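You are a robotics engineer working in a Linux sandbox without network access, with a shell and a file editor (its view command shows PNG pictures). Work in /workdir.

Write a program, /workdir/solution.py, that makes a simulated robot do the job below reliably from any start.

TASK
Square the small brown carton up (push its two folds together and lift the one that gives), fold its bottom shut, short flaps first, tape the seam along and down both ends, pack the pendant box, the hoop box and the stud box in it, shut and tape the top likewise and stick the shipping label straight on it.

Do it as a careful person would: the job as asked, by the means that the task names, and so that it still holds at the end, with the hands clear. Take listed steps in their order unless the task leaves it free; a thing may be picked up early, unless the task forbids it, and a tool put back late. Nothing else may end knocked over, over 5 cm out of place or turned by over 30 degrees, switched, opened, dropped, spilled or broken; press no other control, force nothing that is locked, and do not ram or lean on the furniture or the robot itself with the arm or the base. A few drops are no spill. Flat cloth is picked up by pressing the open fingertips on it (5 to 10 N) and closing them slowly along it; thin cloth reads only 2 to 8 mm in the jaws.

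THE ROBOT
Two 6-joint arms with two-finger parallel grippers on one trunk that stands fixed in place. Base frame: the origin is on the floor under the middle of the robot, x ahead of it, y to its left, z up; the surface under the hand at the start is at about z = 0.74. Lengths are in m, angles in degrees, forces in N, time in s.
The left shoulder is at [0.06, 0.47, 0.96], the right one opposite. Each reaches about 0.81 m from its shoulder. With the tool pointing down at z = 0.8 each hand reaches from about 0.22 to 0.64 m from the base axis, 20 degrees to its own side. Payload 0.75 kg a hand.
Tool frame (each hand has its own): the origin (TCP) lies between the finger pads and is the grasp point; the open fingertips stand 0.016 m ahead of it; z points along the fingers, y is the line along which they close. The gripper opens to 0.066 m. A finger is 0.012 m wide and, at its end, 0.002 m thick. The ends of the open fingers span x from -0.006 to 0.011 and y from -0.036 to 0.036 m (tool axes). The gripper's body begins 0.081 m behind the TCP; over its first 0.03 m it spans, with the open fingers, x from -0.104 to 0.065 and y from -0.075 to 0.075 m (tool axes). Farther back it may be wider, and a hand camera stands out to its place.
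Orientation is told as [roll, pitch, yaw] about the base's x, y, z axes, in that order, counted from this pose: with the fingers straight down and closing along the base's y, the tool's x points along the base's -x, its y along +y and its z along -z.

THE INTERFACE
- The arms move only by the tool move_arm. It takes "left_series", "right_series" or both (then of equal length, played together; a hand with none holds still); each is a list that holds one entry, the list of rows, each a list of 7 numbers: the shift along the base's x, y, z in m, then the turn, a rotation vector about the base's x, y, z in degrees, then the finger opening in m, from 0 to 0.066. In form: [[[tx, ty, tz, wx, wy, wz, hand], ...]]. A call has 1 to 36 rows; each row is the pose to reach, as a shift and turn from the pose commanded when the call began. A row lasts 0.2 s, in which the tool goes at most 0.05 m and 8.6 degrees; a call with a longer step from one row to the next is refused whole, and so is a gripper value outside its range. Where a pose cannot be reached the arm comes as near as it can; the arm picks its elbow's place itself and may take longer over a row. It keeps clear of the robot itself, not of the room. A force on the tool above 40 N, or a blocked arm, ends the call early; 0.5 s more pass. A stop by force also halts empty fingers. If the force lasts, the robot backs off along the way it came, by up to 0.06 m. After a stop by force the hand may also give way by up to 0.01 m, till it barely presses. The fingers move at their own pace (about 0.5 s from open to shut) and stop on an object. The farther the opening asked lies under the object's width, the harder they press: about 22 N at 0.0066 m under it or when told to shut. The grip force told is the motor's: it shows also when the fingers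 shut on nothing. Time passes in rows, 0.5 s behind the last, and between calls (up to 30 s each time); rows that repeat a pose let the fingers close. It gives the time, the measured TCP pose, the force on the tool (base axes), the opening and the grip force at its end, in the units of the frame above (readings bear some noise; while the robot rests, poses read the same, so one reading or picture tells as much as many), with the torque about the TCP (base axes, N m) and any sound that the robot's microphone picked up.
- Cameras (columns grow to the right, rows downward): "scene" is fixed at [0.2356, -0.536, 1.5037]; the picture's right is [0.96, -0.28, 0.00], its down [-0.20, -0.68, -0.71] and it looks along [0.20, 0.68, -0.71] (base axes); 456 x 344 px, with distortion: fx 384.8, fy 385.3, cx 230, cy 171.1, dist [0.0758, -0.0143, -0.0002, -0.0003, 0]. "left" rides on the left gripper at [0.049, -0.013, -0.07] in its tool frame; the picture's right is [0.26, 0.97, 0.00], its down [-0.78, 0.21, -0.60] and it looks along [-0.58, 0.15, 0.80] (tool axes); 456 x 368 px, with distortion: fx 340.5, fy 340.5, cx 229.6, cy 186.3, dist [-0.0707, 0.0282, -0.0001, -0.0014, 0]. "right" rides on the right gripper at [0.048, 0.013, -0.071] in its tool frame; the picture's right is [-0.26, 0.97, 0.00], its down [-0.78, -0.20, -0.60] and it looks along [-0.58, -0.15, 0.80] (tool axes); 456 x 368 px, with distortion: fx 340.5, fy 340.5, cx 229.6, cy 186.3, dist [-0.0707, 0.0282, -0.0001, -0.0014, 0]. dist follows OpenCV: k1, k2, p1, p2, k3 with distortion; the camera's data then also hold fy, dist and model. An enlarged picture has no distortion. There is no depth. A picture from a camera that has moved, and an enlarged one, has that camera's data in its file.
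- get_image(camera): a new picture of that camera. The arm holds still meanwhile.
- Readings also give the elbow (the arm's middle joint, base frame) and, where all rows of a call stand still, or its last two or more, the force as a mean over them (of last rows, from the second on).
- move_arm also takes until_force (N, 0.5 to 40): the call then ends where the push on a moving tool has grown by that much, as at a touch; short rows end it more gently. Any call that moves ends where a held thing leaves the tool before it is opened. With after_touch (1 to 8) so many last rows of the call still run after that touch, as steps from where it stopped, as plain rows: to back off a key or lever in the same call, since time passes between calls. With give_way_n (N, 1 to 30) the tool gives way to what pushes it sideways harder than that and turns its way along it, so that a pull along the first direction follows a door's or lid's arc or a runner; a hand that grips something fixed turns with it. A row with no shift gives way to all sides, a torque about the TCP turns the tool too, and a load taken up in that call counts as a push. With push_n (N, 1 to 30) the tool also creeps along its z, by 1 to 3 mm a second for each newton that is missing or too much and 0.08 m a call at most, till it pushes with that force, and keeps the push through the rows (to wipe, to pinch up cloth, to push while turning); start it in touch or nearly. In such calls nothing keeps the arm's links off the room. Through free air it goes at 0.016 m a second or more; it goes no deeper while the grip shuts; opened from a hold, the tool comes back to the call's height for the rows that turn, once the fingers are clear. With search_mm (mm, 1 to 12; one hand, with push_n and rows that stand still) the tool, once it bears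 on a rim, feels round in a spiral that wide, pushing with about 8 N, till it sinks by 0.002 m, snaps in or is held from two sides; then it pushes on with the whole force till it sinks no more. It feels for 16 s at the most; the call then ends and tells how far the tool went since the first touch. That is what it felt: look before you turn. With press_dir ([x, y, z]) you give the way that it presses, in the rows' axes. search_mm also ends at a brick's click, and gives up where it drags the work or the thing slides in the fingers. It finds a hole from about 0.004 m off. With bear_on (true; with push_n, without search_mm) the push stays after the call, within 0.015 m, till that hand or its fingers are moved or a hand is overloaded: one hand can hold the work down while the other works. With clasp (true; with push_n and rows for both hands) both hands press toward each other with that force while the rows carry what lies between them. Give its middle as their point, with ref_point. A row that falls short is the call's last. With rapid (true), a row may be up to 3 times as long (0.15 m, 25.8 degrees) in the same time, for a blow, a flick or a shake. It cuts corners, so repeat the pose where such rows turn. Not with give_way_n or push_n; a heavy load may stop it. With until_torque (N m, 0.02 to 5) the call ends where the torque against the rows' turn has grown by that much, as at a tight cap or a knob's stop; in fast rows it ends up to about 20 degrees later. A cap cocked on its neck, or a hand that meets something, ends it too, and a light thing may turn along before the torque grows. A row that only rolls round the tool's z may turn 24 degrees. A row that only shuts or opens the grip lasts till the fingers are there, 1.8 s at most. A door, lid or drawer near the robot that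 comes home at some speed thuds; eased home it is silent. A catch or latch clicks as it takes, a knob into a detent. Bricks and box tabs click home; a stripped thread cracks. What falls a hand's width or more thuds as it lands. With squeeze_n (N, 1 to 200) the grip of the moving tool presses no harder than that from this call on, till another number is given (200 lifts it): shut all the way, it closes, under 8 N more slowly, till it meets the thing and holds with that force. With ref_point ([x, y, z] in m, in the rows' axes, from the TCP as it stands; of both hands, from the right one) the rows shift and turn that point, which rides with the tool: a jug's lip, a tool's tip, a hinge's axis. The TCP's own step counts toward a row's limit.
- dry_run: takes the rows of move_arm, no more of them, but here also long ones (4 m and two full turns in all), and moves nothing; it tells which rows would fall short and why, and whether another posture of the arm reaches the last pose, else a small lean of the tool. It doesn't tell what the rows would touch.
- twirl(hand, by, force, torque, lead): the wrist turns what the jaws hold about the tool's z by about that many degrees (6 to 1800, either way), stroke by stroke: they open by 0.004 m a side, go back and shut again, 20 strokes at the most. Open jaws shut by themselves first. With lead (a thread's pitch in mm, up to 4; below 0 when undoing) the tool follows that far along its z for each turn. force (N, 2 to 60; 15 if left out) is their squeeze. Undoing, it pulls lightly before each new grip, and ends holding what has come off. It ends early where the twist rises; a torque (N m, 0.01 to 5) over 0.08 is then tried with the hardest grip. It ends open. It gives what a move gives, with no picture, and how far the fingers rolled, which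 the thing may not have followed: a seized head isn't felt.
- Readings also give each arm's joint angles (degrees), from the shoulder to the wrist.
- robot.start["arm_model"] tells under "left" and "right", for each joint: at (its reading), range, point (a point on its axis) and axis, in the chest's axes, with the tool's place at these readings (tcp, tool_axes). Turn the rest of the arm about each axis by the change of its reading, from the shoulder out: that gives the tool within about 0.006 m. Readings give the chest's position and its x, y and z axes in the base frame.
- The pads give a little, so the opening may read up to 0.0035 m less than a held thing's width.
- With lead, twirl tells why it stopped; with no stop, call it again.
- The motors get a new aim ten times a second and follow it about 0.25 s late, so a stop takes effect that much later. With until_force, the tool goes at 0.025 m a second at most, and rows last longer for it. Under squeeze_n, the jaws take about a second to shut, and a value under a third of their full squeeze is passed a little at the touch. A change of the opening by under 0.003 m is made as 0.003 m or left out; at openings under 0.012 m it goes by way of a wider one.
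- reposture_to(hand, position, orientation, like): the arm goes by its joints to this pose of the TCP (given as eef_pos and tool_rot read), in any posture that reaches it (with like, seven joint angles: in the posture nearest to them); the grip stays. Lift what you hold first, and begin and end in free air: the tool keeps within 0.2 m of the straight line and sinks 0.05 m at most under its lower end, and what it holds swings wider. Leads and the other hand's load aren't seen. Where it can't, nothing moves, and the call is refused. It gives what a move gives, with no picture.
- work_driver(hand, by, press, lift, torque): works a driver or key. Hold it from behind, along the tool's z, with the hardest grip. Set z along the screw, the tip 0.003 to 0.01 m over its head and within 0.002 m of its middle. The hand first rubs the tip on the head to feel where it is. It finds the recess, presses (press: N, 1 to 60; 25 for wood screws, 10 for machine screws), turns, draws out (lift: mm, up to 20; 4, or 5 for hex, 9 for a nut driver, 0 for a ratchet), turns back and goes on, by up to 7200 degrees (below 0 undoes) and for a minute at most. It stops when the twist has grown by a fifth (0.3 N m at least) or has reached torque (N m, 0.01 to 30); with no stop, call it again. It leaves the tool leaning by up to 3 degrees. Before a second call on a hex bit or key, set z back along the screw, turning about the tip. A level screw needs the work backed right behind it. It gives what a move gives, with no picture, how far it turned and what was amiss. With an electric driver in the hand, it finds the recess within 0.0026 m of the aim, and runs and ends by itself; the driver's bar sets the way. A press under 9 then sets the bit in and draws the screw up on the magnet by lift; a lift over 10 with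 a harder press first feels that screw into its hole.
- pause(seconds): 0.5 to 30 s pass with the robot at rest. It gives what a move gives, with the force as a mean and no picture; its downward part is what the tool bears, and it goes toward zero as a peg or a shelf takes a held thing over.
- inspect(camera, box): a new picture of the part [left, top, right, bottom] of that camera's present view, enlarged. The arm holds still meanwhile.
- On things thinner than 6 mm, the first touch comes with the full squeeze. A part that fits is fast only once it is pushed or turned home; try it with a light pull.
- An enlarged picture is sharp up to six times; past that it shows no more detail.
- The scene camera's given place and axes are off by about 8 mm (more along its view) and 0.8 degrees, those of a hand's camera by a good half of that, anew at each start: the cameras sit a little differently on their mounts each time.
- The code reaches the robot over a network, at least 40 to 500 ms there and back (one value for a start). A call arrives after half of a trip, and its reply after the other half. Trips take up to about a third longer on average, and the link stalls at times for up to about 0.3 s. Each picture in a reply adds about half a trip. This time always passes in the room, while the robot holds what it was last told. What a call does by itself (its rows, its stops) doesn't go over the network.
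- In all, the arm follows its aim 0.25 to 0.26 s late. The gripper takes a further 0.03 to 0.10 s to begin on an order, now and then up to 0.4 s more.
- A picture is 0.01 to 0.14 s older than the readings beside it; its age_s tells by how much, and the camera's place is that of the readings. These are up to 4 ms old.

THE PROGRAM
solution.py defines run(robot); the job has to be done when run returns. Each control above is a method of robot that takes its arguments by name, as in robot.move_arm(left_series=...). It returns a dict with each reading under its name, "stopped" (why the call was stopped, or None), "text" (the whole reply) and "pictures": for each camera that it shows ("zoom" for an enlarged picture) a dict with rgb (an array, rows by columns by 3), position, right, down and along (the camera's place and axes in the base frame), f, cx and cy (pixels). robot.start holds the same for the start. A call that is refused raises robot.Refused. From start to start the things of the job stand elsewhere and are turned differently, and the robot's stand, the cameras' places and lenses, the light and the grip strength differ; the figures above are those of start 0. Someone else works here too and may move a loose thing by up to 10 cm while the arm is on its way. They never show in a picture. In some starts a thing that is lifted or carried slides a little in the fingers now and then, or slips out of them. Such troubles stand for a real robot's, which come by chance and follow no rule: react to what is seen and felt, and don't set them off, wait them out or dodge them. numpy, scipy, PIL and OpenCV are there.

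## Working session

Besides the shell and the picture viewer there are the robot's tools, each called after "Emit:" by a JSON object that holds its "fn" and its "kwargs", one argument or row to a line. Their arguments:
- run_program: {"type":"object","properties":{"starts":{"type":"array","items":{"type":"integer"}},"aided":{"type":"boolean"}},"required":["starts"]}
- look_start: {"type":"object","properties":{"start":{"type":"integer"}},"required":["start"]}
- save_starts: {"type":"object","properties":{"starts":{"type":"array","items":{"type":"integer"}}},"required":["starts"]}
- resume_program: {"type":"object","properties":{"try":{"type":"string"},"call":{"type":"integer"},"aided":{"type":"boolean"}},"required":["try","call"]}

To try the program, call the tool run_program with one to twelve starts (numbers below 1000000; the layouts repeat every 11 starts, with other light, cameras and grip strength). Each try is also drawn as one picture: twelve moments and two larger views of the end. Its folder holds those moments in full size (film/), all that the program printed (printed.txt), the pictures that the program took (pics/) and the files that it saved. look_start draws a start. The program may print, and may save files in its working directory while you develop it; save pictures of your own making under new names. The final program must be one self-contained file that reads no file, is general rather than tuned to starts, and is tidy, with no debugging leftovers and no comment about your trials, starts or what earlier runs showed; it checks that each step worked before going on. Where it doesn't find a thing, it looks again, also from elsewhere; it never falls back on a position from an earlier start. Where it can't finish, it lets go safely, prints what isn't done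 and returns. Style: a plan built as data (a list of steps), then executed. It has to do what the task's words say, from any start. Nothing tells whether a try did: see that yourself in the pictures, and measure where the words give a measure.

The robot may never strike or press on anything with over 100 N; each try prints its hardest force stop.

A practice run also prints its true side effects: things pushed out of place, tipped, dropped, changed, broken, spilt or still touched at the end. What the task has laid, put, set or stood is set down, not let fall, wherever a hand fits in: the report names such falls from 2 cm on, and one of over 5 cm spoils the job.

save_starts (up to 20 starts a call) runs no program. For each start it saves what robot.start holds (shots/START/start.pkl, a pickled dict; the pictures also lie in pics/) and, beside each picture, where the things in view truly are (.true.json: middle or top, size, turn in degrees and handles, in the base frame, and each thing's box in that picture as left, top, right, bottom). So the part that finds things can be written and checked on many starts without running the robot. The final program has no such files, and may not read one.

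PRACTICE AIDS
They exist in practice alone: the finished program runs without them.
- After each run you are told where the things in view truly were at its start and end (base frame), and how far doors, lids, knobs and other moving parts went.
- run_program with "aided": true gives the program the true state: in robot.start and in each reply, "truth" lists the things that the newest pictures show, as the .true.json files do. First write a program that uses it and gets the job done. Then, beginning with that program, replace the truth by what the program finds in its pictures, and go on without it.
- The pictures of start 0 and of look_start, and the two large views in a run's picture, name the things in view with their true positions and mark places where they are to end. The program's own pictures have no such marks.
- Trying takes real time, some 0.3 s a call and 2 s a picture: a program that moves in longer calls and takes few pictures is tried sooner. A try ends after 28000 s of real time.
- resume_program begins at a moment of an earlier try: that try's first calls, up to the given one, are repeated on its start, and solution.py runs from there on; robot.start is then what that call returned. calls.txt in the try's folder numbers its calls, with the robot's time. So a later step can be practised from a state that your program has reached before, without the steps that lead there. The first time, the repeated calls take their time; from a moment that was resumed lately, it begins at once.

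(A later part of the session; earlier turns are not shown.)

```bash
cd /workdir; sed -n 352,378p src/a_motion.py; cat src/c_fit.py src/d_things.py
```

```text
        return (norm(middles[:, :, None] - others) - radii[:, None] - their_radii).min((1, 2))

    def posture_for(self, hand, poses, ignore=(), margin=0.008):
        """Joint angles at the first pose from which the arm can go through all poses, or None."""
        dense = densify([(poses[0][0], poses[0][1], 0)], [poses], 0.03, 8)[0]
        best = None, -np.inf
        for q in hand.postures(*poses[0][:2]):
            path = np.array(hand.follow(q, dense))
            if len(path) == len(dense) and self.clearance(hand, path, ignore).min() > margin:
                room = (np.minimum(path - hand.limits[:, 0], hand.limits[:, 1] - path) * [2, 2, 2, 1, 1, 1]).min()
                score = min(room, 20) + min(abs(path[:, 4]).min(), 15) - abs(q - hand.q).sum() / 40
                if room > 5 and path[:, 2].min() > 30 and score > best[1]:
                    best = q, score
        return best[0]

    def travel(self, hand, poses, ignore=(), margin=0.008):
        """Brings the hand through free air to the first of the poses, in a posture that suits them all."""
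        goal = self.posture_for(hand, poses, ignore, margin)
        if goal is None:
            raise Failed(f'the {hand.side} hand has no posture for {np.round(poses[0][0], 3)}')
        if len(poses[0]) > 2 and poses[0][2] is not None and abs(poses[0][2] - hand.w) > 0.002:
            self.grip(hand, poses[0][2])
        self.move_joints(hand, goal)

    def move_joints(self, hand, goal):
        """Goes by the joints, and by way of other postures where the direct way is not free.
        A hand with a load keeps pointing downward."""


# ---------------------------------------------------------------- fitting shapes to pictures
# A solid is a convex prism: its lower and its upper ring of corners. A shape gives solids for a vector of values.

def prism(outline, low, high):
    return np.array([np.c_[outline, np.full(len(outline), z)] for z in (low, high)])


def slab(x, y, z):
    return prism([(x[0], y[0]), (x[1], y[0]), (x[1], y[1]), (x[0], y[1])], *z)


def drum(centre, radius, z):
    return prism([centre + radius * toward(a)[:2] for a in range(0, 360, 15)], *z)


def placed(solids, origin, axes):
    return [origin + solid @ axes.T for solid in solids]


def corners_of(solids):
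    return np.vstack([solid.reshape(-1, 3) for solid in solids])


def faces(solid):
    """The outward normals of the sides and the two ends, and their offsets."""
    low, high = solid
    cap = np.cross(low[1] - low[0], low[2] - low[1])
    normals = unit(np.vstack([np.cross(np.roll(low, -1, 0) - low, high - low), cap, cap]))
    points = np.vstack([low, low[0], high[0]])
    normals *= np.sign(((points - solid.mean((0, 1))) * normals).sum(1))[:, None]
    return normals, (points * normals).sum(1)


def hidden(solids, eye, points):
    covered = np.zeros(len(points), bool)
    for solid in solids:
        normals, offsets = faces(solid)
        rate = (points - eye) @ normals.T + 1e-12
        meet = (offsets - 0.0002 - normals @ eye) / rate
        covered |= np.where(rate < 0, meet, 0).max(1) < np.where(rate > 0, meet, 1).min(1).clip(max=1)
    return covered


class Edges:
    """Points along the edges of solids that can be seen from a place."""

    def __init__(self, solids, eye, spacing, only=None):
        pairs, first = [], 0
        for number, solid in enumerate(solids):
            ring = np.arange(solid.shape[1])
            normals, offsets = faces(solid)
            facing = (normals @ eye > offsets)[:-2]
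            upright = ring if len(ring) == 4 else ring[facing != np.roll(facing, 1)]
            rims = np.c_[ring, np.roll(ring, -1)]
            if only is None or number in only:
                pairs += list(first + np.vstack([rims, rims + len(ring), np.c_[upright, upright + len(ring)]]))
            first += 2 * len(ring)
        corners = corners_of(solids)
        counts = [int(norm(corners[a] - corners[b]) / spacing + 0.75) for a, b in pairs]
        self.ends = np.repeat(pairs, counts, 0).T
        self.share = np.concatenate([(np.arange(n) + 0.5) / max(n, 1) for n in counts])[:, None]
        self.keep(~hidden(solids, eye, self.points(corners)))

    def keep(self, chosen):
        self.ends, self.share = self.ends[:, chosen], self.share[chosen]

    def points(self, corners):
        return corners[self.ends[0]] * (1 - self.share) + corners[self.ends[1]] * self.share

    def across(self, view, corners):
        """The directions across the edges in a picture."""
        pixels = view.project(corners)
        return unit((pixels[self.ends[1]] - pixels[self.ends[0]] + 1e-9) @ [[0, 1], [-1, 0]])


def contrast(slopes, across):
    """How much of an edge there is across a direction."""
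    x, y = across[..., :1], across[..., 1:]
    return norm(slopes[..., 0, :] * x + slopes[..., 1, :] * y) - norm(slopes[..., 1, :] * x - slopes[..., 0, :] * y)


def trace(view, solids, reach, masked, only=None, spacing=0.007):
    """Seeks the picture's edges beside those of the solids. Gives the edge points, their pixels, the directions
    across, how far off (in m) the picture's edges lie, and how plain they are."""
    corners, edges = corners_of(solids), Edges(solids, view.eye, spacing, only)
    pixels = view.project(edges.points(corners))
    edges.keep(view.shows(pixels) & ~(masked & view.at(view.arms, pixels)))
    points, across = edges.points(corners), edges.across(view, corners)
    pixels, size = view.project(points), view.pixel_size(points)
    if not len(points):
        return edges, pixels, across, size, size
    steps = np.linspace(-1, 1, 21)
    offsets = np.maximum(reach / size, 1.5)[:, None] * steps
    probes = (pixels[:, None] + offsets[..., None] * across[:, None]).astype(np.float32)
    slopes = np.stack([cv2.remap(view.slopes[:, :, k], probes, None, cv2.INTER_LINEAR) for k in (0, 1)], 2)
    strength = contrast(slopes, across[:, None]) * ~(masked & view.at(view.arms, probes))
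    peak = (strength >= np.roll(strength, 1, 1)) & (strength > np.roll(strength, -1, 1)) & (abs(steps) < 1)
    plain = np.tanh(strength.clip(0)) * peak
    best = np.arange(len(points)), (plain * (1 - 0.6 * steps ** 2)).argmax(1)
    return edges, pixels, across, offsets[best] * size, plain[best]


def fit(views, shape, values, spread, masked=True, reaches=(0.008, 0.006, 0.004, 0.003, 0.002, 0.002)):
    """Draws the shape's edges onto those of the pictures. The values keep within about their spread of the first."""
    first = values = np.array(values, float)
    free = np.diag(spread)[np.flatnonzero(spread)]
    for reach in reaches:
        solids, moved = shape(values), np.array([corners_of(shape(values + step / 100)) for step in free])
        matrix, pull = np.eye(len(free)), free @ (first - values) / (free ** 2).sum(1)
        for view in views:
            edges, pixels, across, off, plain = trace(view, solids, reach, masked)
            size = view.pixel_size(edges.points(corners_of(solids)))
            slope = np.array([((view.project(edges.points(c)) - pixels) * across).sum(1) * size * 100 for c in moved])
            weight = plain ** 2 / (1 + (2.5 * off / reach) ** 2) / 0.003 ** 2
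            matrix, pull = matrix + slope * weight @ slope.T, pull + slope * weight @ off
        values = values + np.linalg.solve(matrix, pull) @ free
    return values


def agreement(views, solids, masked=True, only=None, reach=0.0015):
    """The share of the solids' visible edges that the pictures show."""
    plain = np.concatenate([trace(view, solids, reach, masked, only)[4] for view in views])
    return plain.sum() / (len(plain) + 5)


def sweep(views, shape, values, reach, turns, step, masked=True, count=3):
    """Tries a shape, whose first values are x, y and yaw, all over a patch of the table. Gives the best places."""
    line = np.arange(-reach, reach + 1e-6, step)
    shifts = np.array([(x, y, 0) for x in line for y in line], np.float32)
    scores = np.zeros((len(turns), len(shifts)))
    for view in views:
        width = 2 * int(0.6 * step / view.pixel_size(at_height(values, TABLE)) + 0.5) + 1
        maps = np.array([cv2.dilate(np.tanh(contrast(view.slopes, toward(a)[:2]).clip(0) / 1.5) * ~(masked & view.arms),
                                    np.ones((width, width))) for a in range(0, 180, 15)])
        maps = maps - 0.8 * np.array([cv2.blur(m, (5 * width, 5 * width)) for m in maps])
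        maps[:, [0, -1]] = maps[:, :, [0, -1]] = 0
        for k, angle in enumerate(turns):
            solids = shape(np.r_[values[:2], values[2] + angle, values[3:]])
            corners, edges = corners_of(solids), Edges(solids, view.eye, 2.5 * step)
            kind = np.rint(heading(edges.across(view, corners).T) / 15).astype(int) % 12
            pixels = view.project(edges.points(corners) + shifts[:, None])
            column, row = np.clip(np.rint(pixels), 0, np.subtract(view.size, 1)).astype(int).transpose(2, 0, 1)
            scores[k] += maps[kind, row, column].sum(1) / np.sqrt(len(kind))
    found = []
    for _ in range(count):
        k, j = np.unravel_index(scores.argmax(), scores.shape)
        found.append(np.r_[values[:2] + shifts[j, :2], values[2] + turns[k], values[3:]])
        scores[np.ix_(abs(wrap(np.subtract(turns, turns[k]))) < 7, norm(shifts - shifts[j]) < 2.5 * step)] = -np.inf
    return found


# ---------------------------------------------------------------- the things of the job

HALF_LONG, HALF_WIDE, CARD = 0.1, 0.075, 0.004      # the carton's inside, and its card
LONG_RIM, SHORT_RIM, FLAP = 0.0457, 0.0418, 0.076   # the hinges' distance from the middle, and the flaps' length
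BOX = np.array([0.09, 0.055, 0.034])
LABEL, LABEL_LEVEL = np.array([0.09, 0.06]), TABLE + 0.075
BOX_HUES = {'pendant box': (-0.17, 0.3, -0.4), 'hoop box': (-0.1, -0.49, 0), 'stud box': (0.52, 0.13, 0.21)}
WHITE, RED = (0.6, 0.06, 0.06), (-0.3, 0.49, 0.07)
CELL = 0.005
GRID = np.stack(np.meshgrid(np.arange(0.14, 0.8, CELL), np.arange(-0.75, 0.75, CELL), [0], indexing='ij'), -1)[:, :, 0]

# The tape gun's axes start at its hub: x from the handle to the nose, z up as it lies on the table.
ROLLER, HANDLE, GUN_LEVEL = np.array([0.1075, -0.06, 0]), np.array([-0.0835, -0.027, 0]), TABLE + 0.029
GUN = [slab((-0.187, -0.0585), (-0.038, -0.016), (-0.015, 0.015)), drum(np.zeros(2), 0.054, (-0.024, 0.024)),
       drum(np.zeros(2), 0.038, (0.024, 0.026)), drum(ROLLER[:2], 0.0125, (-0.024, 0.026))]


def carton_solids(corner, folds, legs):
    """The walls, with those flaps that are not folded yet, and the upper flaps. x runs along the carton and z through it.
    Walls and folds go left, right, near, far."""
    long, wide = HALF_LONG * X, HALF_WIDE * toward(corner)
    walls, flaps = [], []
    for k, (middle, along) in enumerate(((-long, wide), (long, wide), (-wide, long), (wide, long))):
        out = np.cross(unit(along), UP)
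        out *= np.sign(out @ middle)
        half, middle, across, rim = norm(along), middle + CARD / 2 * out, (-CARD / 2, CARD / 2), (SHORT_RIM, LONG_RIM)[k // 2]
        height = -rim - FLAP * legs, rim + FLAP * (folds is None)
        walls += placed([slab((-half, half), across, height)], middle, np.c_[unit(along), out, UP])
        if folds is not None:
            flaps += placed([slab((0.002 - half, half - 0.002), across, (0, FLAP))], middle + rim * UP,
                            np.c_[unit(along), arc(folds[k], out, 1), arc(90 + folds[k], out, 1)])
    return walls + flaps


def likeness(views, points, hue, masked=False):
    """How much the pictures show a hue at each of the points, from 0 to 1."""
    total, seen, leeway = 0, 0, (0.45 if hue[0] > 0 else 0.9, 0.2, 0.2)
    for view in views:
        pixels = view.project(points)
        valid = view.shows(pixels) & ~(masked & view.at(view.arms, pixels))
        total, seen = total + valid * np.exp(-norm((view.at(view.hues, pixels) - hue) / leeway) ** 2), seen + valid
    return total / (seen + 0.3)


def peaks(image, count):
    """The places on the table at which a map stands out from what lies round them."""
    image = cv2.blur(image, (11, 11)) - 1.5 * cv2.blur(image, (35, 35))
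    for _ in range(count):
        place = GRID[np.unravel_index(image.argmax(), image.shape)]
        image[norm(GRID - place) < 0.05] = -1
        yield place


class Thing:
    """Something to be found in pictures. Its values begin with x, y and yaw."""
    level, hue, patch = TABLE, None, None   # the height, hue and half size of a plain part round its origin
    radius, stray, masked, enough, sure = 0.09, 0.024, True, 0.4, 0.6
    spread, turns = [0.01, 0.01, 5], np.arange(0, 180, 6.0)

    def __init__(self, name):
        self.name, self.values = name, np.zeros(len(self.spread))

    @property
    def centre(self):
        return at_height(self.values, self.level)

    @property
    def axes(self):
        return spin(self.values[2])

    def facing(self, views, point):
        """The views that show a point best."""
        views = [view for view in views if view.shows(view.project(point), 15)]
        return sorted(views, key=lambda view: norm(view.project(point) - np.divide(view.size, 2)))[:6]

    def score(self, views, values):
        score = agreement(views, self.shape(values), self.masked)
        if self.hue is not None:
            spots = np.array(list(itertools.product(*np.outer(self.patch, np.linspace(-1, 1, 7)), [0])))
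            points = at_height(values, self.level) + spots @ spin(values[2]).T
            score *= min(1, 3.5 * likeness(views, points, self.hue, self.masked).mean())
        return score

    def best(self, views, values, reach, turns, step, count=2):
        views = self.facing(views, at_height(values, self.level))
        fits = [fit(views, self.shape, guess, self.spread, self.masked)
                for guess in sweep(views, self.shape, values, reach, turns, step, self.masked, count if views else 0)]
        return max([(self.score(views, found), found) for found in fits], key=lambda pair: pair[0], default=(0, values))

    def anywhere(self, views):
        places = peaks(likeness(views, GRID + self.level * UP, self.hue), 4)
        return [self.best(views, place, 0.024, self.turns, 0.004) for place in places]

    def around(self, views):
        return self.anywhere(views)

    def update(self, views, near=True, far=True):
        """Seeks it where it was and, if it is not plain there, round that place; or else anywhere. Tells whether it was found."""
        if near:
            results = [self.best(views, self.values, self.stray, np.arange(-9, 10, 3.0), self.stray / 8)]
            if views and far and results[0][0] < self.sure:
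                results += [(score - 0.08, values) for score, values in self.around(views)]
        else:
            results = self.anywhere(views)
        self.quality, values = max(results, key=lambda pair: pair[0], default=(0, None))
        if self.quality >= self.enough:
            self.values = values
        return self.quality >= self.enough


class Box(Thing):
    level, patch = LID, (0.038, 0.021)

    def __init__(self, name):
        super().__init__(name)
        self.hue = BOX_HUES[name]

    def shape(self, values):
        return placed([slab(*np.outer(BOX, [-0.5, 0.5]))], at_height(values, LID - BOX[2] / 2), spin(values[2]))


class Label(Thing):
    """The label on its feeder; its yaw points from the free end inward."""
    level, hue, patch, radius, masked, turns = LABEL_LEVEL, WHITE, (0.04, 0.026), 0.11, False, np.arange(-60, 61, 5.0)

    @property
    def tip(self):
        return self.centre - LABEL[0] / 2 * self.axes[:, 0]

    def shape(self, values):
        solids = [slab(*np.outer(LABEL, [-0.5, 0.5]), (-0.0005, 0)),
                  slab((-0.013, 0.095), (-0.0585, 0.0585), (TABLE - LABEL_LEVEL, -0.001))]
        return placed(solids, at_height(values, LABEL_LEVEL), spin(values[2]))

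    def update(self, views, near=True, far=True):
        views = [view.unprinted() for view in views]
        found = super().update(views, near, far)
        if found:
            self.values = fit(self.facing(views, self.centre), lambda values: self.shape(values)[:1], self.values, self.spread, self.masked)
        return found


class LaidLabel(Label):
    """As much of the label as lies flat on the carton, from its far end on."""
    level, masked, enough = TABLE + 2 * LONG_RIM + CARD, True, 0.5

    def __init__(self, values, length):
        self.name, self.values, self.length = 'label', values, length

    def shape(self, values):
        solid = slab(LABEL[0] / 2 - np.array([self.length, 0]), LABEL[1] * np.array([-0.5, 0.5]), (-0.0005, 0))
        return placed([solid], at_height(values, self.level), spin(values[2]))


class Gun(Thing):
    level, hue, patch, radius, turns = GUN_LEVEL + 0.026, RED, (0.024, 0.024), 0.17, np.arange(-180, 180, 5.0)

    def shape(self, values):
        return placed(GUN, at_height(values, GUN_LEVEL), spin(values[2]))


class Blank(Thing):
    """The carton on its side: x, y and yaw of the wall on the table, and the angle at which the next one rises."""
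    radius, enough, sure, spread = 0.23, 0.42, 0.6, [0.01, 0.01, 5, 3]

    @property
    def hinge(self):
        """The middle of the right edge of the wall on the table."""
        return self.centre + HALF_LONG * self.axes[:, 0] + CARD / 2 * UP

    def shape(self, values):
        axes = np.c_[toward(values[2]), UP, toward(values[2] - 90)]
        middle = at_height(values, TABLE + CARD) + axes @ (HALF_WIDE * toward(values[3]))
        return placed(carton_solids(values[3], None, True), middle, axes)

    def around(self, views):
        if self.values[3] < 10:
            return [self.best(views, self.values, 0.12, np.arange(-36, 37, 3.0), 0.006, 3)]
        return [self.best(views, np.r_[self.values[:3], rise], 0.12, np.arange(-12, 13, 4.0), 0.006, 1) for rise in range(4, 95, 8)]

    def anywhere(self, views):
        if self.values[3] > 10:
            return [self.best(views, np.r_[self.values[:3], rise], 0.2, np.arange(-36, 37, 6.0), 0.008, 1) for rise in range(4, 95, 8)]

        def outline(values):
            return placed([slab((-0.177, 0.177), (-0.12, 0.12), (0, 2 * CARD))], at_height(values, TABLE), spin(values[2]))

        patch, results = np.array([0.42, 0.15, TABLE]), []
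        for x, y, yaw in sweep(self.facing(views, patch), outline, patch * [1, 1, 0], 0.24, np.arange(0, 180, 3.0), 0.008):
            for way in (yaw, yaw - 180):
                guess = np.r_[[x, y] - HALF_WIDE * toward(way)[:2], way, 2]
                results.append(self.best(views, guess, 0.009, np.arange(-3, 4, 1.5), 0.003, 1))
        return results


class Carton(Thing):
    """The carton on end: x, y and yaw, the angle of its corners, and how far the four upper flaps are folded."""
    radius, stray, enough, sure, spread = 0.17, 0.048, 0.28, 0.45, [0.01, 0.01, 5, 4, 6, 6, 6, 6]
    legs = True     # the lower flaps are still open, and it stands on them

    @property
    def middle(self):
        return at_height(self.values, TABLE + LONG_RIM + (FLAP if self.legs else CARD / 2))

    @property
    def level(self):
        return self.middle[2] + SHORT_RIM

    @property
    def folds(self):
        return self.values[4:]

    def shape(self, values):
        return placed(carton_solids(values[3], values[4:], self.legs), at_height(values, self.middle[2]), spin(values[2]))

    def around(self, views):
        return [self.best(views, self.values, 0.12, np.arange(-36, 37, 4.0), 0.006, 3)]

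    def anywhere(self, views):
        return [self.best(views, self.values, 0.2, np.arange(-90, 90, 5.0), 0.008, 4)]

    def recognise(self, views, states):
        """Finds which of several states the flaps are in, and how far the long ones are folded."""
        fits = [self.best(views, np.r_[self.values[:4], folds], self.stray, np.arange(-9, 10, 3.0), self.stray / 8) for folds in states]
        self.values = max(fits, key=lambda pair: pair[0])[1]
        if self.folds[2] > 15:
            for k in (2, 3):
                self.read_fold(views, k, 0, 70)

    def read_fold(self, views, k, low, high, trust=0):
        """Finds how far a flap is folded, between two bounds. With trust, only plain edges overrule what is expected."""
        def shown(angle):
            self.values[4 + k] = angle
            solids = self.shape(self.values)
            return sum((trace(view, solids, 0.0025, True, [4 + k])[4] - 0.3).sum() for view in views) + trust * (abs(angle - expected) < 8)

        self.values, expected = self.values.copy(), self.folds[k]
        self.values[4 + k] = max(np.arange(low, high + 1, 2.5), key=shown)


def table_edge(wood):
    """How far ahead of the robot the table begins, given a map of where wood shows."""
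    profile = np.percentile(wood[:45, 40:200], 70, axis=1)
    return GRID[np.flatnonzero(profile < 0.5 * np.median(profile[-8:])).max(initial=0), 0, 0]


def bare_up_to(wood, near, right, left):
    """How far ahead a strip of the table is bare."""
    x, y = GRID[:, 0, 0], GRID[0, :, 1]
    taken = (cv2.medianBlur(wood.astype(np.float32), 5)[:, (y > right) & (y < left)] < 0.25).sum(1) > 3
    return x[taken & (x > near)].min(initial=x[-1])
```

```bash
cd /workdir; cat src/e_job.py src/f_boxes.py src/y_plan.py
```

```text
# ---------------------------------------------------------------- looking and reaching

PARK = {'left': np.array([0.0, -40, 135, 0, 75, 0]), 'right': np.array([-50.0, -40, 135, 0, 75, 0])}
# Postures from which the hand cameras see the table from many sides.
LOOKS = np.array([[82, -10, 138, -85, 57, -25], [28, 17, 82, 7, 76, -80], [25, 4, 96, 9, 57, -117],
                  [6, 17, 97, -108, -88, -146], [6, -2, 140, 101, 69, 16], [87, 28, 80, 110, -64, 41],
                  [86, 43, 61, 108, -93, 87], [85, -9, 139, 89, -64, 149], [51, 46, 37, 8, 86, 122],
                  [59, 36, 58, -3, 81, 78]], float)
SIGHT = unit([-0.43, 0, 0.89])      # the way in which a hand camera looks past the fingers


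class Bench:
    """Knows where the things are, and gets the hands to them."""

    def __init__(self, robot):
        self.bot = Bot(robot)
        self.left, self.right = self.hands = self.bot.hands
        self.eyes = Eyes(self.bot)
        self.boxes = {name: Box(name) for name in BOX_HUES}
        self.label, self.gun, self.blank, self.carton = Label('label'), Gun('tape gun'), Blank('carton'), Carton('carton')

    def park(self, *hands):
        for hand in hands or self.hands:
            if abs(hand.q - PARK[hand.side]).max() > 3:
                self.bot.move_joints(hand, PARK[hand.side])

    def put_back(self, hand):
        """Sets down what a hand holds, the way it was taken up."""
        (above, *lift), posture = hand.taken
        self.bot.move_joints(hand, posture)
        hand.load, hand.taken = NOTHING, None
        self.bot.go(hand, *lift[-2::-1], step=0.008)
        self.bot.grip(hand, above[2])
        self.bot.fly(hand, above, step=0.015)

    def let_go(self):
        """Draws the hands back from wherever they are, puts back what they hold and parks them."""
        for hand in self.hands:
            hand.halt()
            if hand.width < 0.01 and hand.taken:
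                hand.load, hand.taken = NOTHING, None
            if hand.pos[2] < TABLE + 0.27:
                back = -0.04 * at_height(hand.R[:, 2], 0) ** 3
                with contextlib.suppress(Failed):
                    self.bot.fly(hand, (hand.p + back + 0.02 * UP,), (at_height(hand.p + back, max(hand.p[2] + 0.06, TABLE + 0.23)),), step=0.012)
        for hand in self.hands:
            with contextlib.suppress(Failed):
                if hand.taken:
                    self.put_back(hand)
                self.park(hand)

    def survey(self):
        """Looks at the table from many sides, which tells the errors of joints and cameras, and finds all things."""
        blocks = self.bot.blocks
        blocks.update(things=Block((0.6, 0), (0.9, 1.4), TABLE + 0.11), back=Block((0.85, 0), (0.56, 1.4), 1.1))
        for hand in self.hands:
            self.bot.hop(hand, hand.q - [0, 2, 0, 0, 0, 0])
        self.park()
        views = [self.eyes.zoom(np.array([x, y, LID]), 0.17) for x, y in ((.42, -.1), (.42, .15), (.42, .4), (.62, .2))]
        views = [view for view in views if view]
        for hand in self.hands:
            for q in LOOKS:
                self.bot.move_joints(hand, q)
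                views.append(self.eyes.look(hand))
            self.park(hand)
        self.eyes.calibrate(views)
        things = [*self.boxes.values(), self.label, self.gun, self.blank]
        doubtful = [thing for thing in things if not thing.update(views, near=False) or thing.quality < thing.sure - 0.1]
        if doubtful:
            views += self.scan()
        for thing in things:
            if thing in doubtful and not thing.update(views, near=False):
                raise Failed(f'the {thing.name} is not to be seen')
            self.note(thing)
        wood = likeness(views, GRID + TABLE * UP, WOOD, True)
        self.edge = table_edge(wood)
        del blocks['things'], blocks['back']
        blocks['leaflet'] = Block((bare_up_to(wood, 0.5, 0.25, 0.38) + 0.25, 0.275), (0.4, 0.35), 1.1)
        front = bare_up_to(wood, 0.4, -0.65, -0.3)
        blocks['display'] = Block([(front + 0.2, -0.65), (front + 0.27, -0.65)], (0.4, 0.6), np.array([TABLE + 0.05, 1.1]))
        self.lane = np.array([max(self.edge + 0.075, 0.29), -0.3])
        self.queue = sorted(self.boxes, key=lambda name: norm(self.boxes[name].values[:2] - self.lane))
        blocks['wall'] = Block((0.5, self.gun.values[1] + 0.35), (1, 0.4), 1.6)

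    def note(self, thing):
        """Has the arms keep clear of a thing."""
        along, yaw = thing.axes[:, 0], thing.values[2]
        if isinstance(thing, Box):
            block = Block(thing.centre, BOX[:2], LID, yaw)
        elif thing is self.label:
            block = Block(thing.centre + 0.026 * along, (0.142, 0.12), LABEL_LEVEL, yaw)
        elif thing is self.gun:
            middles = thing.centre + np.array([(-0.12, -0.027, 0), (0, 0, 0), (0.08, -0.04, 0)]) @ thing.axes.T
            block = Block(middles, [(0.14, 0.03), (0.112, 0.112), (0.1, 0.08)], thing.level - np.array([0.01, 0, 0]), yaw)
        elif thing is self.blank:
            run, rise = 2 * HALF_WIDE * toward(thing.values[3])[:2]
            block = Block(thing.centre + run / 2 * along, (0.21 + abs(run), 0.24), TABLE + 2 * CARD + rise, yaw)
        else:
            block = Block(thing.centre, (0.208, 0.158), thing.level + 0.008 + FLAP * cos(thing.folds.min()), yaw)
        self.bot.blocks[thing.name] = block

    def glance(self, thing):
        """Pictures of a thing from all cameras that face it."""
        views = [self.eyes.zoom(thing.centre, thing.radius)]
        for hand in self.hands:
            ray = (thing.centre - hand.pos) @ hand.rot - LENS * [1, hand.sign, 1]
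            if 0.1 < norm(ray) < 0.6 and unit(ray) @ (LENS_AXES[:, 2] * [1, hand.sign, 1]) > cos(28):
                views.append(self.eyes.look(hand))
        views = [view for view in views if view]
        for view, hand in itertools.product(views, self.hands):
            middles, radii = hand.balls(hand.q_read + hand.offset)
            view.cover(middles[0, len(GRIPPER):-6], radii[len(GRIPPER):-6])
        return views

    def peer(self, hand, point, aside=0):
        """Holds a hand's camera over a place, if it can."""
        course = heading(point - hand.shoulder)
        for lean, distance, swing in itertools.product((0, 15, -15, 30), (0.28, 0.22), (aside, aside / 2, -20, 20)):
            axes = tilt(course + swing, lean)
            pose = point - axes @ (distance * SIGHT + LENS), axes, OPEN
            q = self.bot.posture_for(hand, [pose], margin=0.03)
            if q is not None and self.bot.apart(hand, q)[0] > 0.05:
                self.bot.travel(hand, [pose])
                return True
        return False

    def overview(self, thing):
        """Pictures of a thing with no arm over it: from the scene camera, and from a hand if the arms hide it from that."""
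        views = self.glance(thing)
        points = corners_of(thing.shape(thing.values))
        if not any((view.shows(view.project(points)) & ~view.at(view.arms, view.project(points))).mean() > 0.7 for view in views):
            for hand in self.hands:
                if self.peer(hand, thing.centre):
                    views.append(self.eyes.look(hand))
                    self.park(hand)
        return views

    def scan(self):
        """Pictures of the whole table from above."""
        views = []
        for hand in self.hands:
            for x, y in ((0.4, 0.6), (0.4, 0.4), (0.35, 0.15), (0.5, 0.1)):
                if self.peer(hand, np.array([x, hand.sign * y, LID]), -20):
                    views.append(self.eyes.look(hand))
            self.park(hand)
        return views

    def seek(self, thing, free=None):
        """Looks for a thing from elsewhere, with the hands that are free."""
        free, views = self.hands if free is None else free, []
        for aside in (0, 40, -40) if free else ():
            self.park(*free)
            views += [self.eyes.zoom(thing.centre, thing.radius + 0.1)] * (aside == 0)
            for hand in free:
                if self.peer(hand, thing.centre, aside):
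                    views.append(self.eyes.look(hand))
                    self.park(hand)
            if thing.update([view for view in views if view]):
                return
        if len(free) < 2 or not thing.update([view for view in views if view] + self.scan(), near=False):
            raise Failed(f'the {thing.name} is not to be seen')

    def find(self, thing, free=None):
        """Looks where a thing is now."""
        if not thing.update(self.glance(thing)):
            self.seek(thing, free)
        self.note(thing)

    def choose(self, route, options, ignore=()):
        """The first option, a hand and what else a route takes, with which that hand can go the route."""
        return next((option for option in options if self.bot.posture_for(option[0], route(*option), ignore) is not None), None)

    def line_up(self, thing, go, free=None):
        """Has go() bring the hands near a thing, and again till they are near where it is seen from there."""
        sought = False
        for _ in range(4):
            go()
            before = thing.values
            if thing.update(self.glance(thing)) or sought:
                self.note(thing)
                if norm(thing.values[:2] - before[:2]) < 0.025 and abs(wrap(thing.values[2] - before[2], 180)) < 12:
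                    return go()
            else:
                self.seek(thing, free)
                self.note(thing)
                sought = True
        raise Failed(f'the {thing.name} does not stay where it is seen')

    def approach(self, thing, route, options, ignore=(), free=None):
        """Brings a hand to the start of a route at a thing. Gives the hand and the route."""
        def go():
            option = self.choose(route, options, (thing.name, *ignore))
            if option is None:
                raise Failed(f'no hand gets at the {thing.name}')
            self.bot.travel(option[0], route(*option), (thing.name, *ignore))
            return option[0], route(*option)

        return self.line_up(thing, go, free)

    def drag(self, thing, hands, spot, top, moves):
        """Presses the spread fingertips on a spot of a thing and draws it along the table.
        The moves tell the spot's shift in x and y and the turn, from the start on; it makes as many as the arm can."""
        def route(hand, count, lean, way):
            axes = tilt(thing.values[2] + way, lean)
            tip = at_height(thing.centre + thing.axes @ spot, top + 0.003)
            return [by_tip(tip + 0.09 * UP + 0.03 * axes[:, 0], axes, OPEN), by_tip(tip, axes),
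                    *[by_tip(tip + at_height(move, 0), spin(move[2]) @ axes) for move in moves[:count]]]

        options = itertools.product(hands, range(len(moves), 0, -1), (0, 12, 24), (0, 180) if thing is self.blank else (90, -90))
        before = thing.centre
        hand, (_, start, *path) = self.approach(thing, route, list(options), ['table', *self.boxes])
        if norm(thing.centre - before) > 0.025:
            return
        legs = np.diff([start[0], *[pose[0] for pose in path]], axis=0)
        self.bot.fly(hand, (start[0] + 0.012 * UP,))
        self.bot.go(hand, start, step=0.006)
        self.bot.go(hand, start, start, start, *path[:-1], (path[-1][0] + 0.004 * unit(legs[-1]), path[-1][1]),
                    step=max(0.012, norm(legs).sum() / 26), push_n=7)
        self.bot.shift(hand, 0.05 * UP, step=0.02)
        self.bot.hop(hand, hand.q - [0, 4, 0, 0, 0, 0])
        move = moves[len(path) - 1]
        shift = at_height(move, 0) + (np.eye(3) - spin(move[2])) @ thing.axes @ spot
        thing.values = thing.values + np.r_[shift[:2], move[2], np.zeros(len(thing.values) - 3)]
        self.note(thing)


# ---------------------------------------------------------------- the boxes

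BOX_GRIP = LID - 0.002      # the TCP's height on a box


class Boxes(Bench):
    def holds_box(self, hand):
        return BOX[1] - 0.008 < hand.width < BOX[1] + 0.005

    def take_box(self, hand, pose):
        self.bot.fly(hand, (pose[0] + 0.028 * UP,), step=0.02)
        self.bot.settle({hand: hand.p})
        self.bot.go(hand, pose, step=0.008)
        self.bot.grip(hand, 0)

    def move_box(self, box, goal, via):
        """Carries a box low over the table and sets it down lengthwise to the robot's side."""
        def route(hand, way, lean, roll, end):
            axes = tilt(box.values[2] + way, lean, roll)
            grip, low = at_height(box.centre, BOX_GRIP), BOX_GRIP + 0.019
            return [(grip + 0.08 * UP + 0.04 * axes[:, 0], axes, OPEN), (grip, axes), (at_height(grip, low), axes),
                    (at_height(via, low), tilt(end, lean, roll)), (at_height(goal, low),), (at_height(goal, BOX_GRIP),)]

        def options(hand):
            return [(hand, way, lean, roll, end) for lean in (0, 15, 28) for roll in (0, 180) for way in (0, 180)
                    for end in (90, -90)]

        ignore = (*self.boxes, 'label', 'carton')
        for _ in range(6):
            if norm(box.centre - at_height(goal, LID)) < 0.02 and abs(wrap(box.values[2] - 90, 180)) < 15:
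                return
            beside = box.centre + np.outer([-0.055, 0.055], box.axes[:, 1])
            if self.bot.blocks['label'].distance(beside).min() < 0.005:
                self.drag(box, (self.right, self.left), np.zeros(3), LID, [-0.06 * self.label.axes[:, 0]])
                continue
            hand, stop = self.right, goal
            if self.choose(route, options(hand), ignore) is None:
                self.park(self.right)
                hand, stop, kept = self.left, np.array([self.edge + 0.12, 0]), (goal, via)
                goal = via = stop
            _, poses = self.approach(box, route, options(hand), ignore)
            self.take_box(hand, poses[1])
            try:
                height = hand.pos[2]
                if self.holds_box(hand):
                    self.bot.fly(hand, *poses[2:5], step=0.025)
                    self.bot.go(hand, (at_height(hand.p, height + 0.001),), step=0.005)
                    box.values = np.r_[stop, 90]
            except Failed:
                box.values = np.r_[hand.pos[:2], heading(hand.rot[:, 1]) - 90]
            self.bot.grip(hand, OPEN)
            self.bot.fly(hand, (hand.p + 0.08 * UP,))
            self.find(box)
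            if hand is self.left:
                goal, via = kept
                self.park(hand)
        raise Failed(f'the {box.name} does not get out of the way')

    def clear_boxes(self):
        """Lines the boxes up at the right, to make room for the carton."""
        for y, name in zip((-0.6, -0.49, -0.38), self.queue):
            self.move_box(self.boxes[name], np.array([self.lane[0], y]), self.lane)
        self.park()


# ---------------------------------------------------------------- the plan

class Job(Erecting, Taping, Packing, Labelling):
    def do(self, steps):
        """Carries out the steps of one stage, and begins it again where one of them fails."""
        for _ in range(ATTEMPTS):
            try:
                for name, *arguments in steps:
                    getattr(self, name)(*arguments)
                return True
            except Failed as trouble:
                print(f'{name}: {trouble}')
                if not self.tape_runs:
                    self.let_go()
        return False


def closing(end):
    return [(f'fold the {end} shut', [('place_for_folding',), ('fold_short_flaps',), ('hold_short_flaps',), ('fold_near_flap',), ('fold_far_flap',)]),
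            (f'start the tape on the {end}', [('place_for_taping',), ('take_gun',), ('raise_gun',), ('hold_top',), ('start_tape',)]),
            (f'tape along the {end}', [('run_tape',)]),
            (f'end the tape on the {end}', [('end_tape',)]),
            ('put the tape gun back', [('lay_gun',)])]


ATTEMPTS = 4
PLAN = [
    ('find the things', [('survey',)]),
    ('set the boxes aside', [('clear_boxes',)]),
    ('square the carton up', [('see_blank',), ('slide_blank',), ('lift_fold',), ('overbend',)]),
    ('stand the carton bottom up', [('stand_up',)]),
    *closing('bottom'),
    ('turn the carton over', [('turn_over',)]),
    ('pack the pendant box', [('place_for_packing',), ('pack', 'pendant box', 1)]),
    ('pack the hoop box', [('place_for_packing',), ('pack', 'hoop box', -1)]),
    ('pack the stud box', [('place_for_packing',), ('pack', 'stud box', 0)]),
    *closing('top'),
    ('take the label', [('place_for_label',), ('take_label',)]),
    ('stick the label on', [('lay_label',), ('stick_label',)]),
]


def run(robot):
    job = Job(robot)
    for number, (_, steps) in enumerate(PLAN):
        if not job.do(steps):
            job.let_go()
            print('Not done:', '; '.join(what for what, _ in PLAN[number:]))
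            return
```

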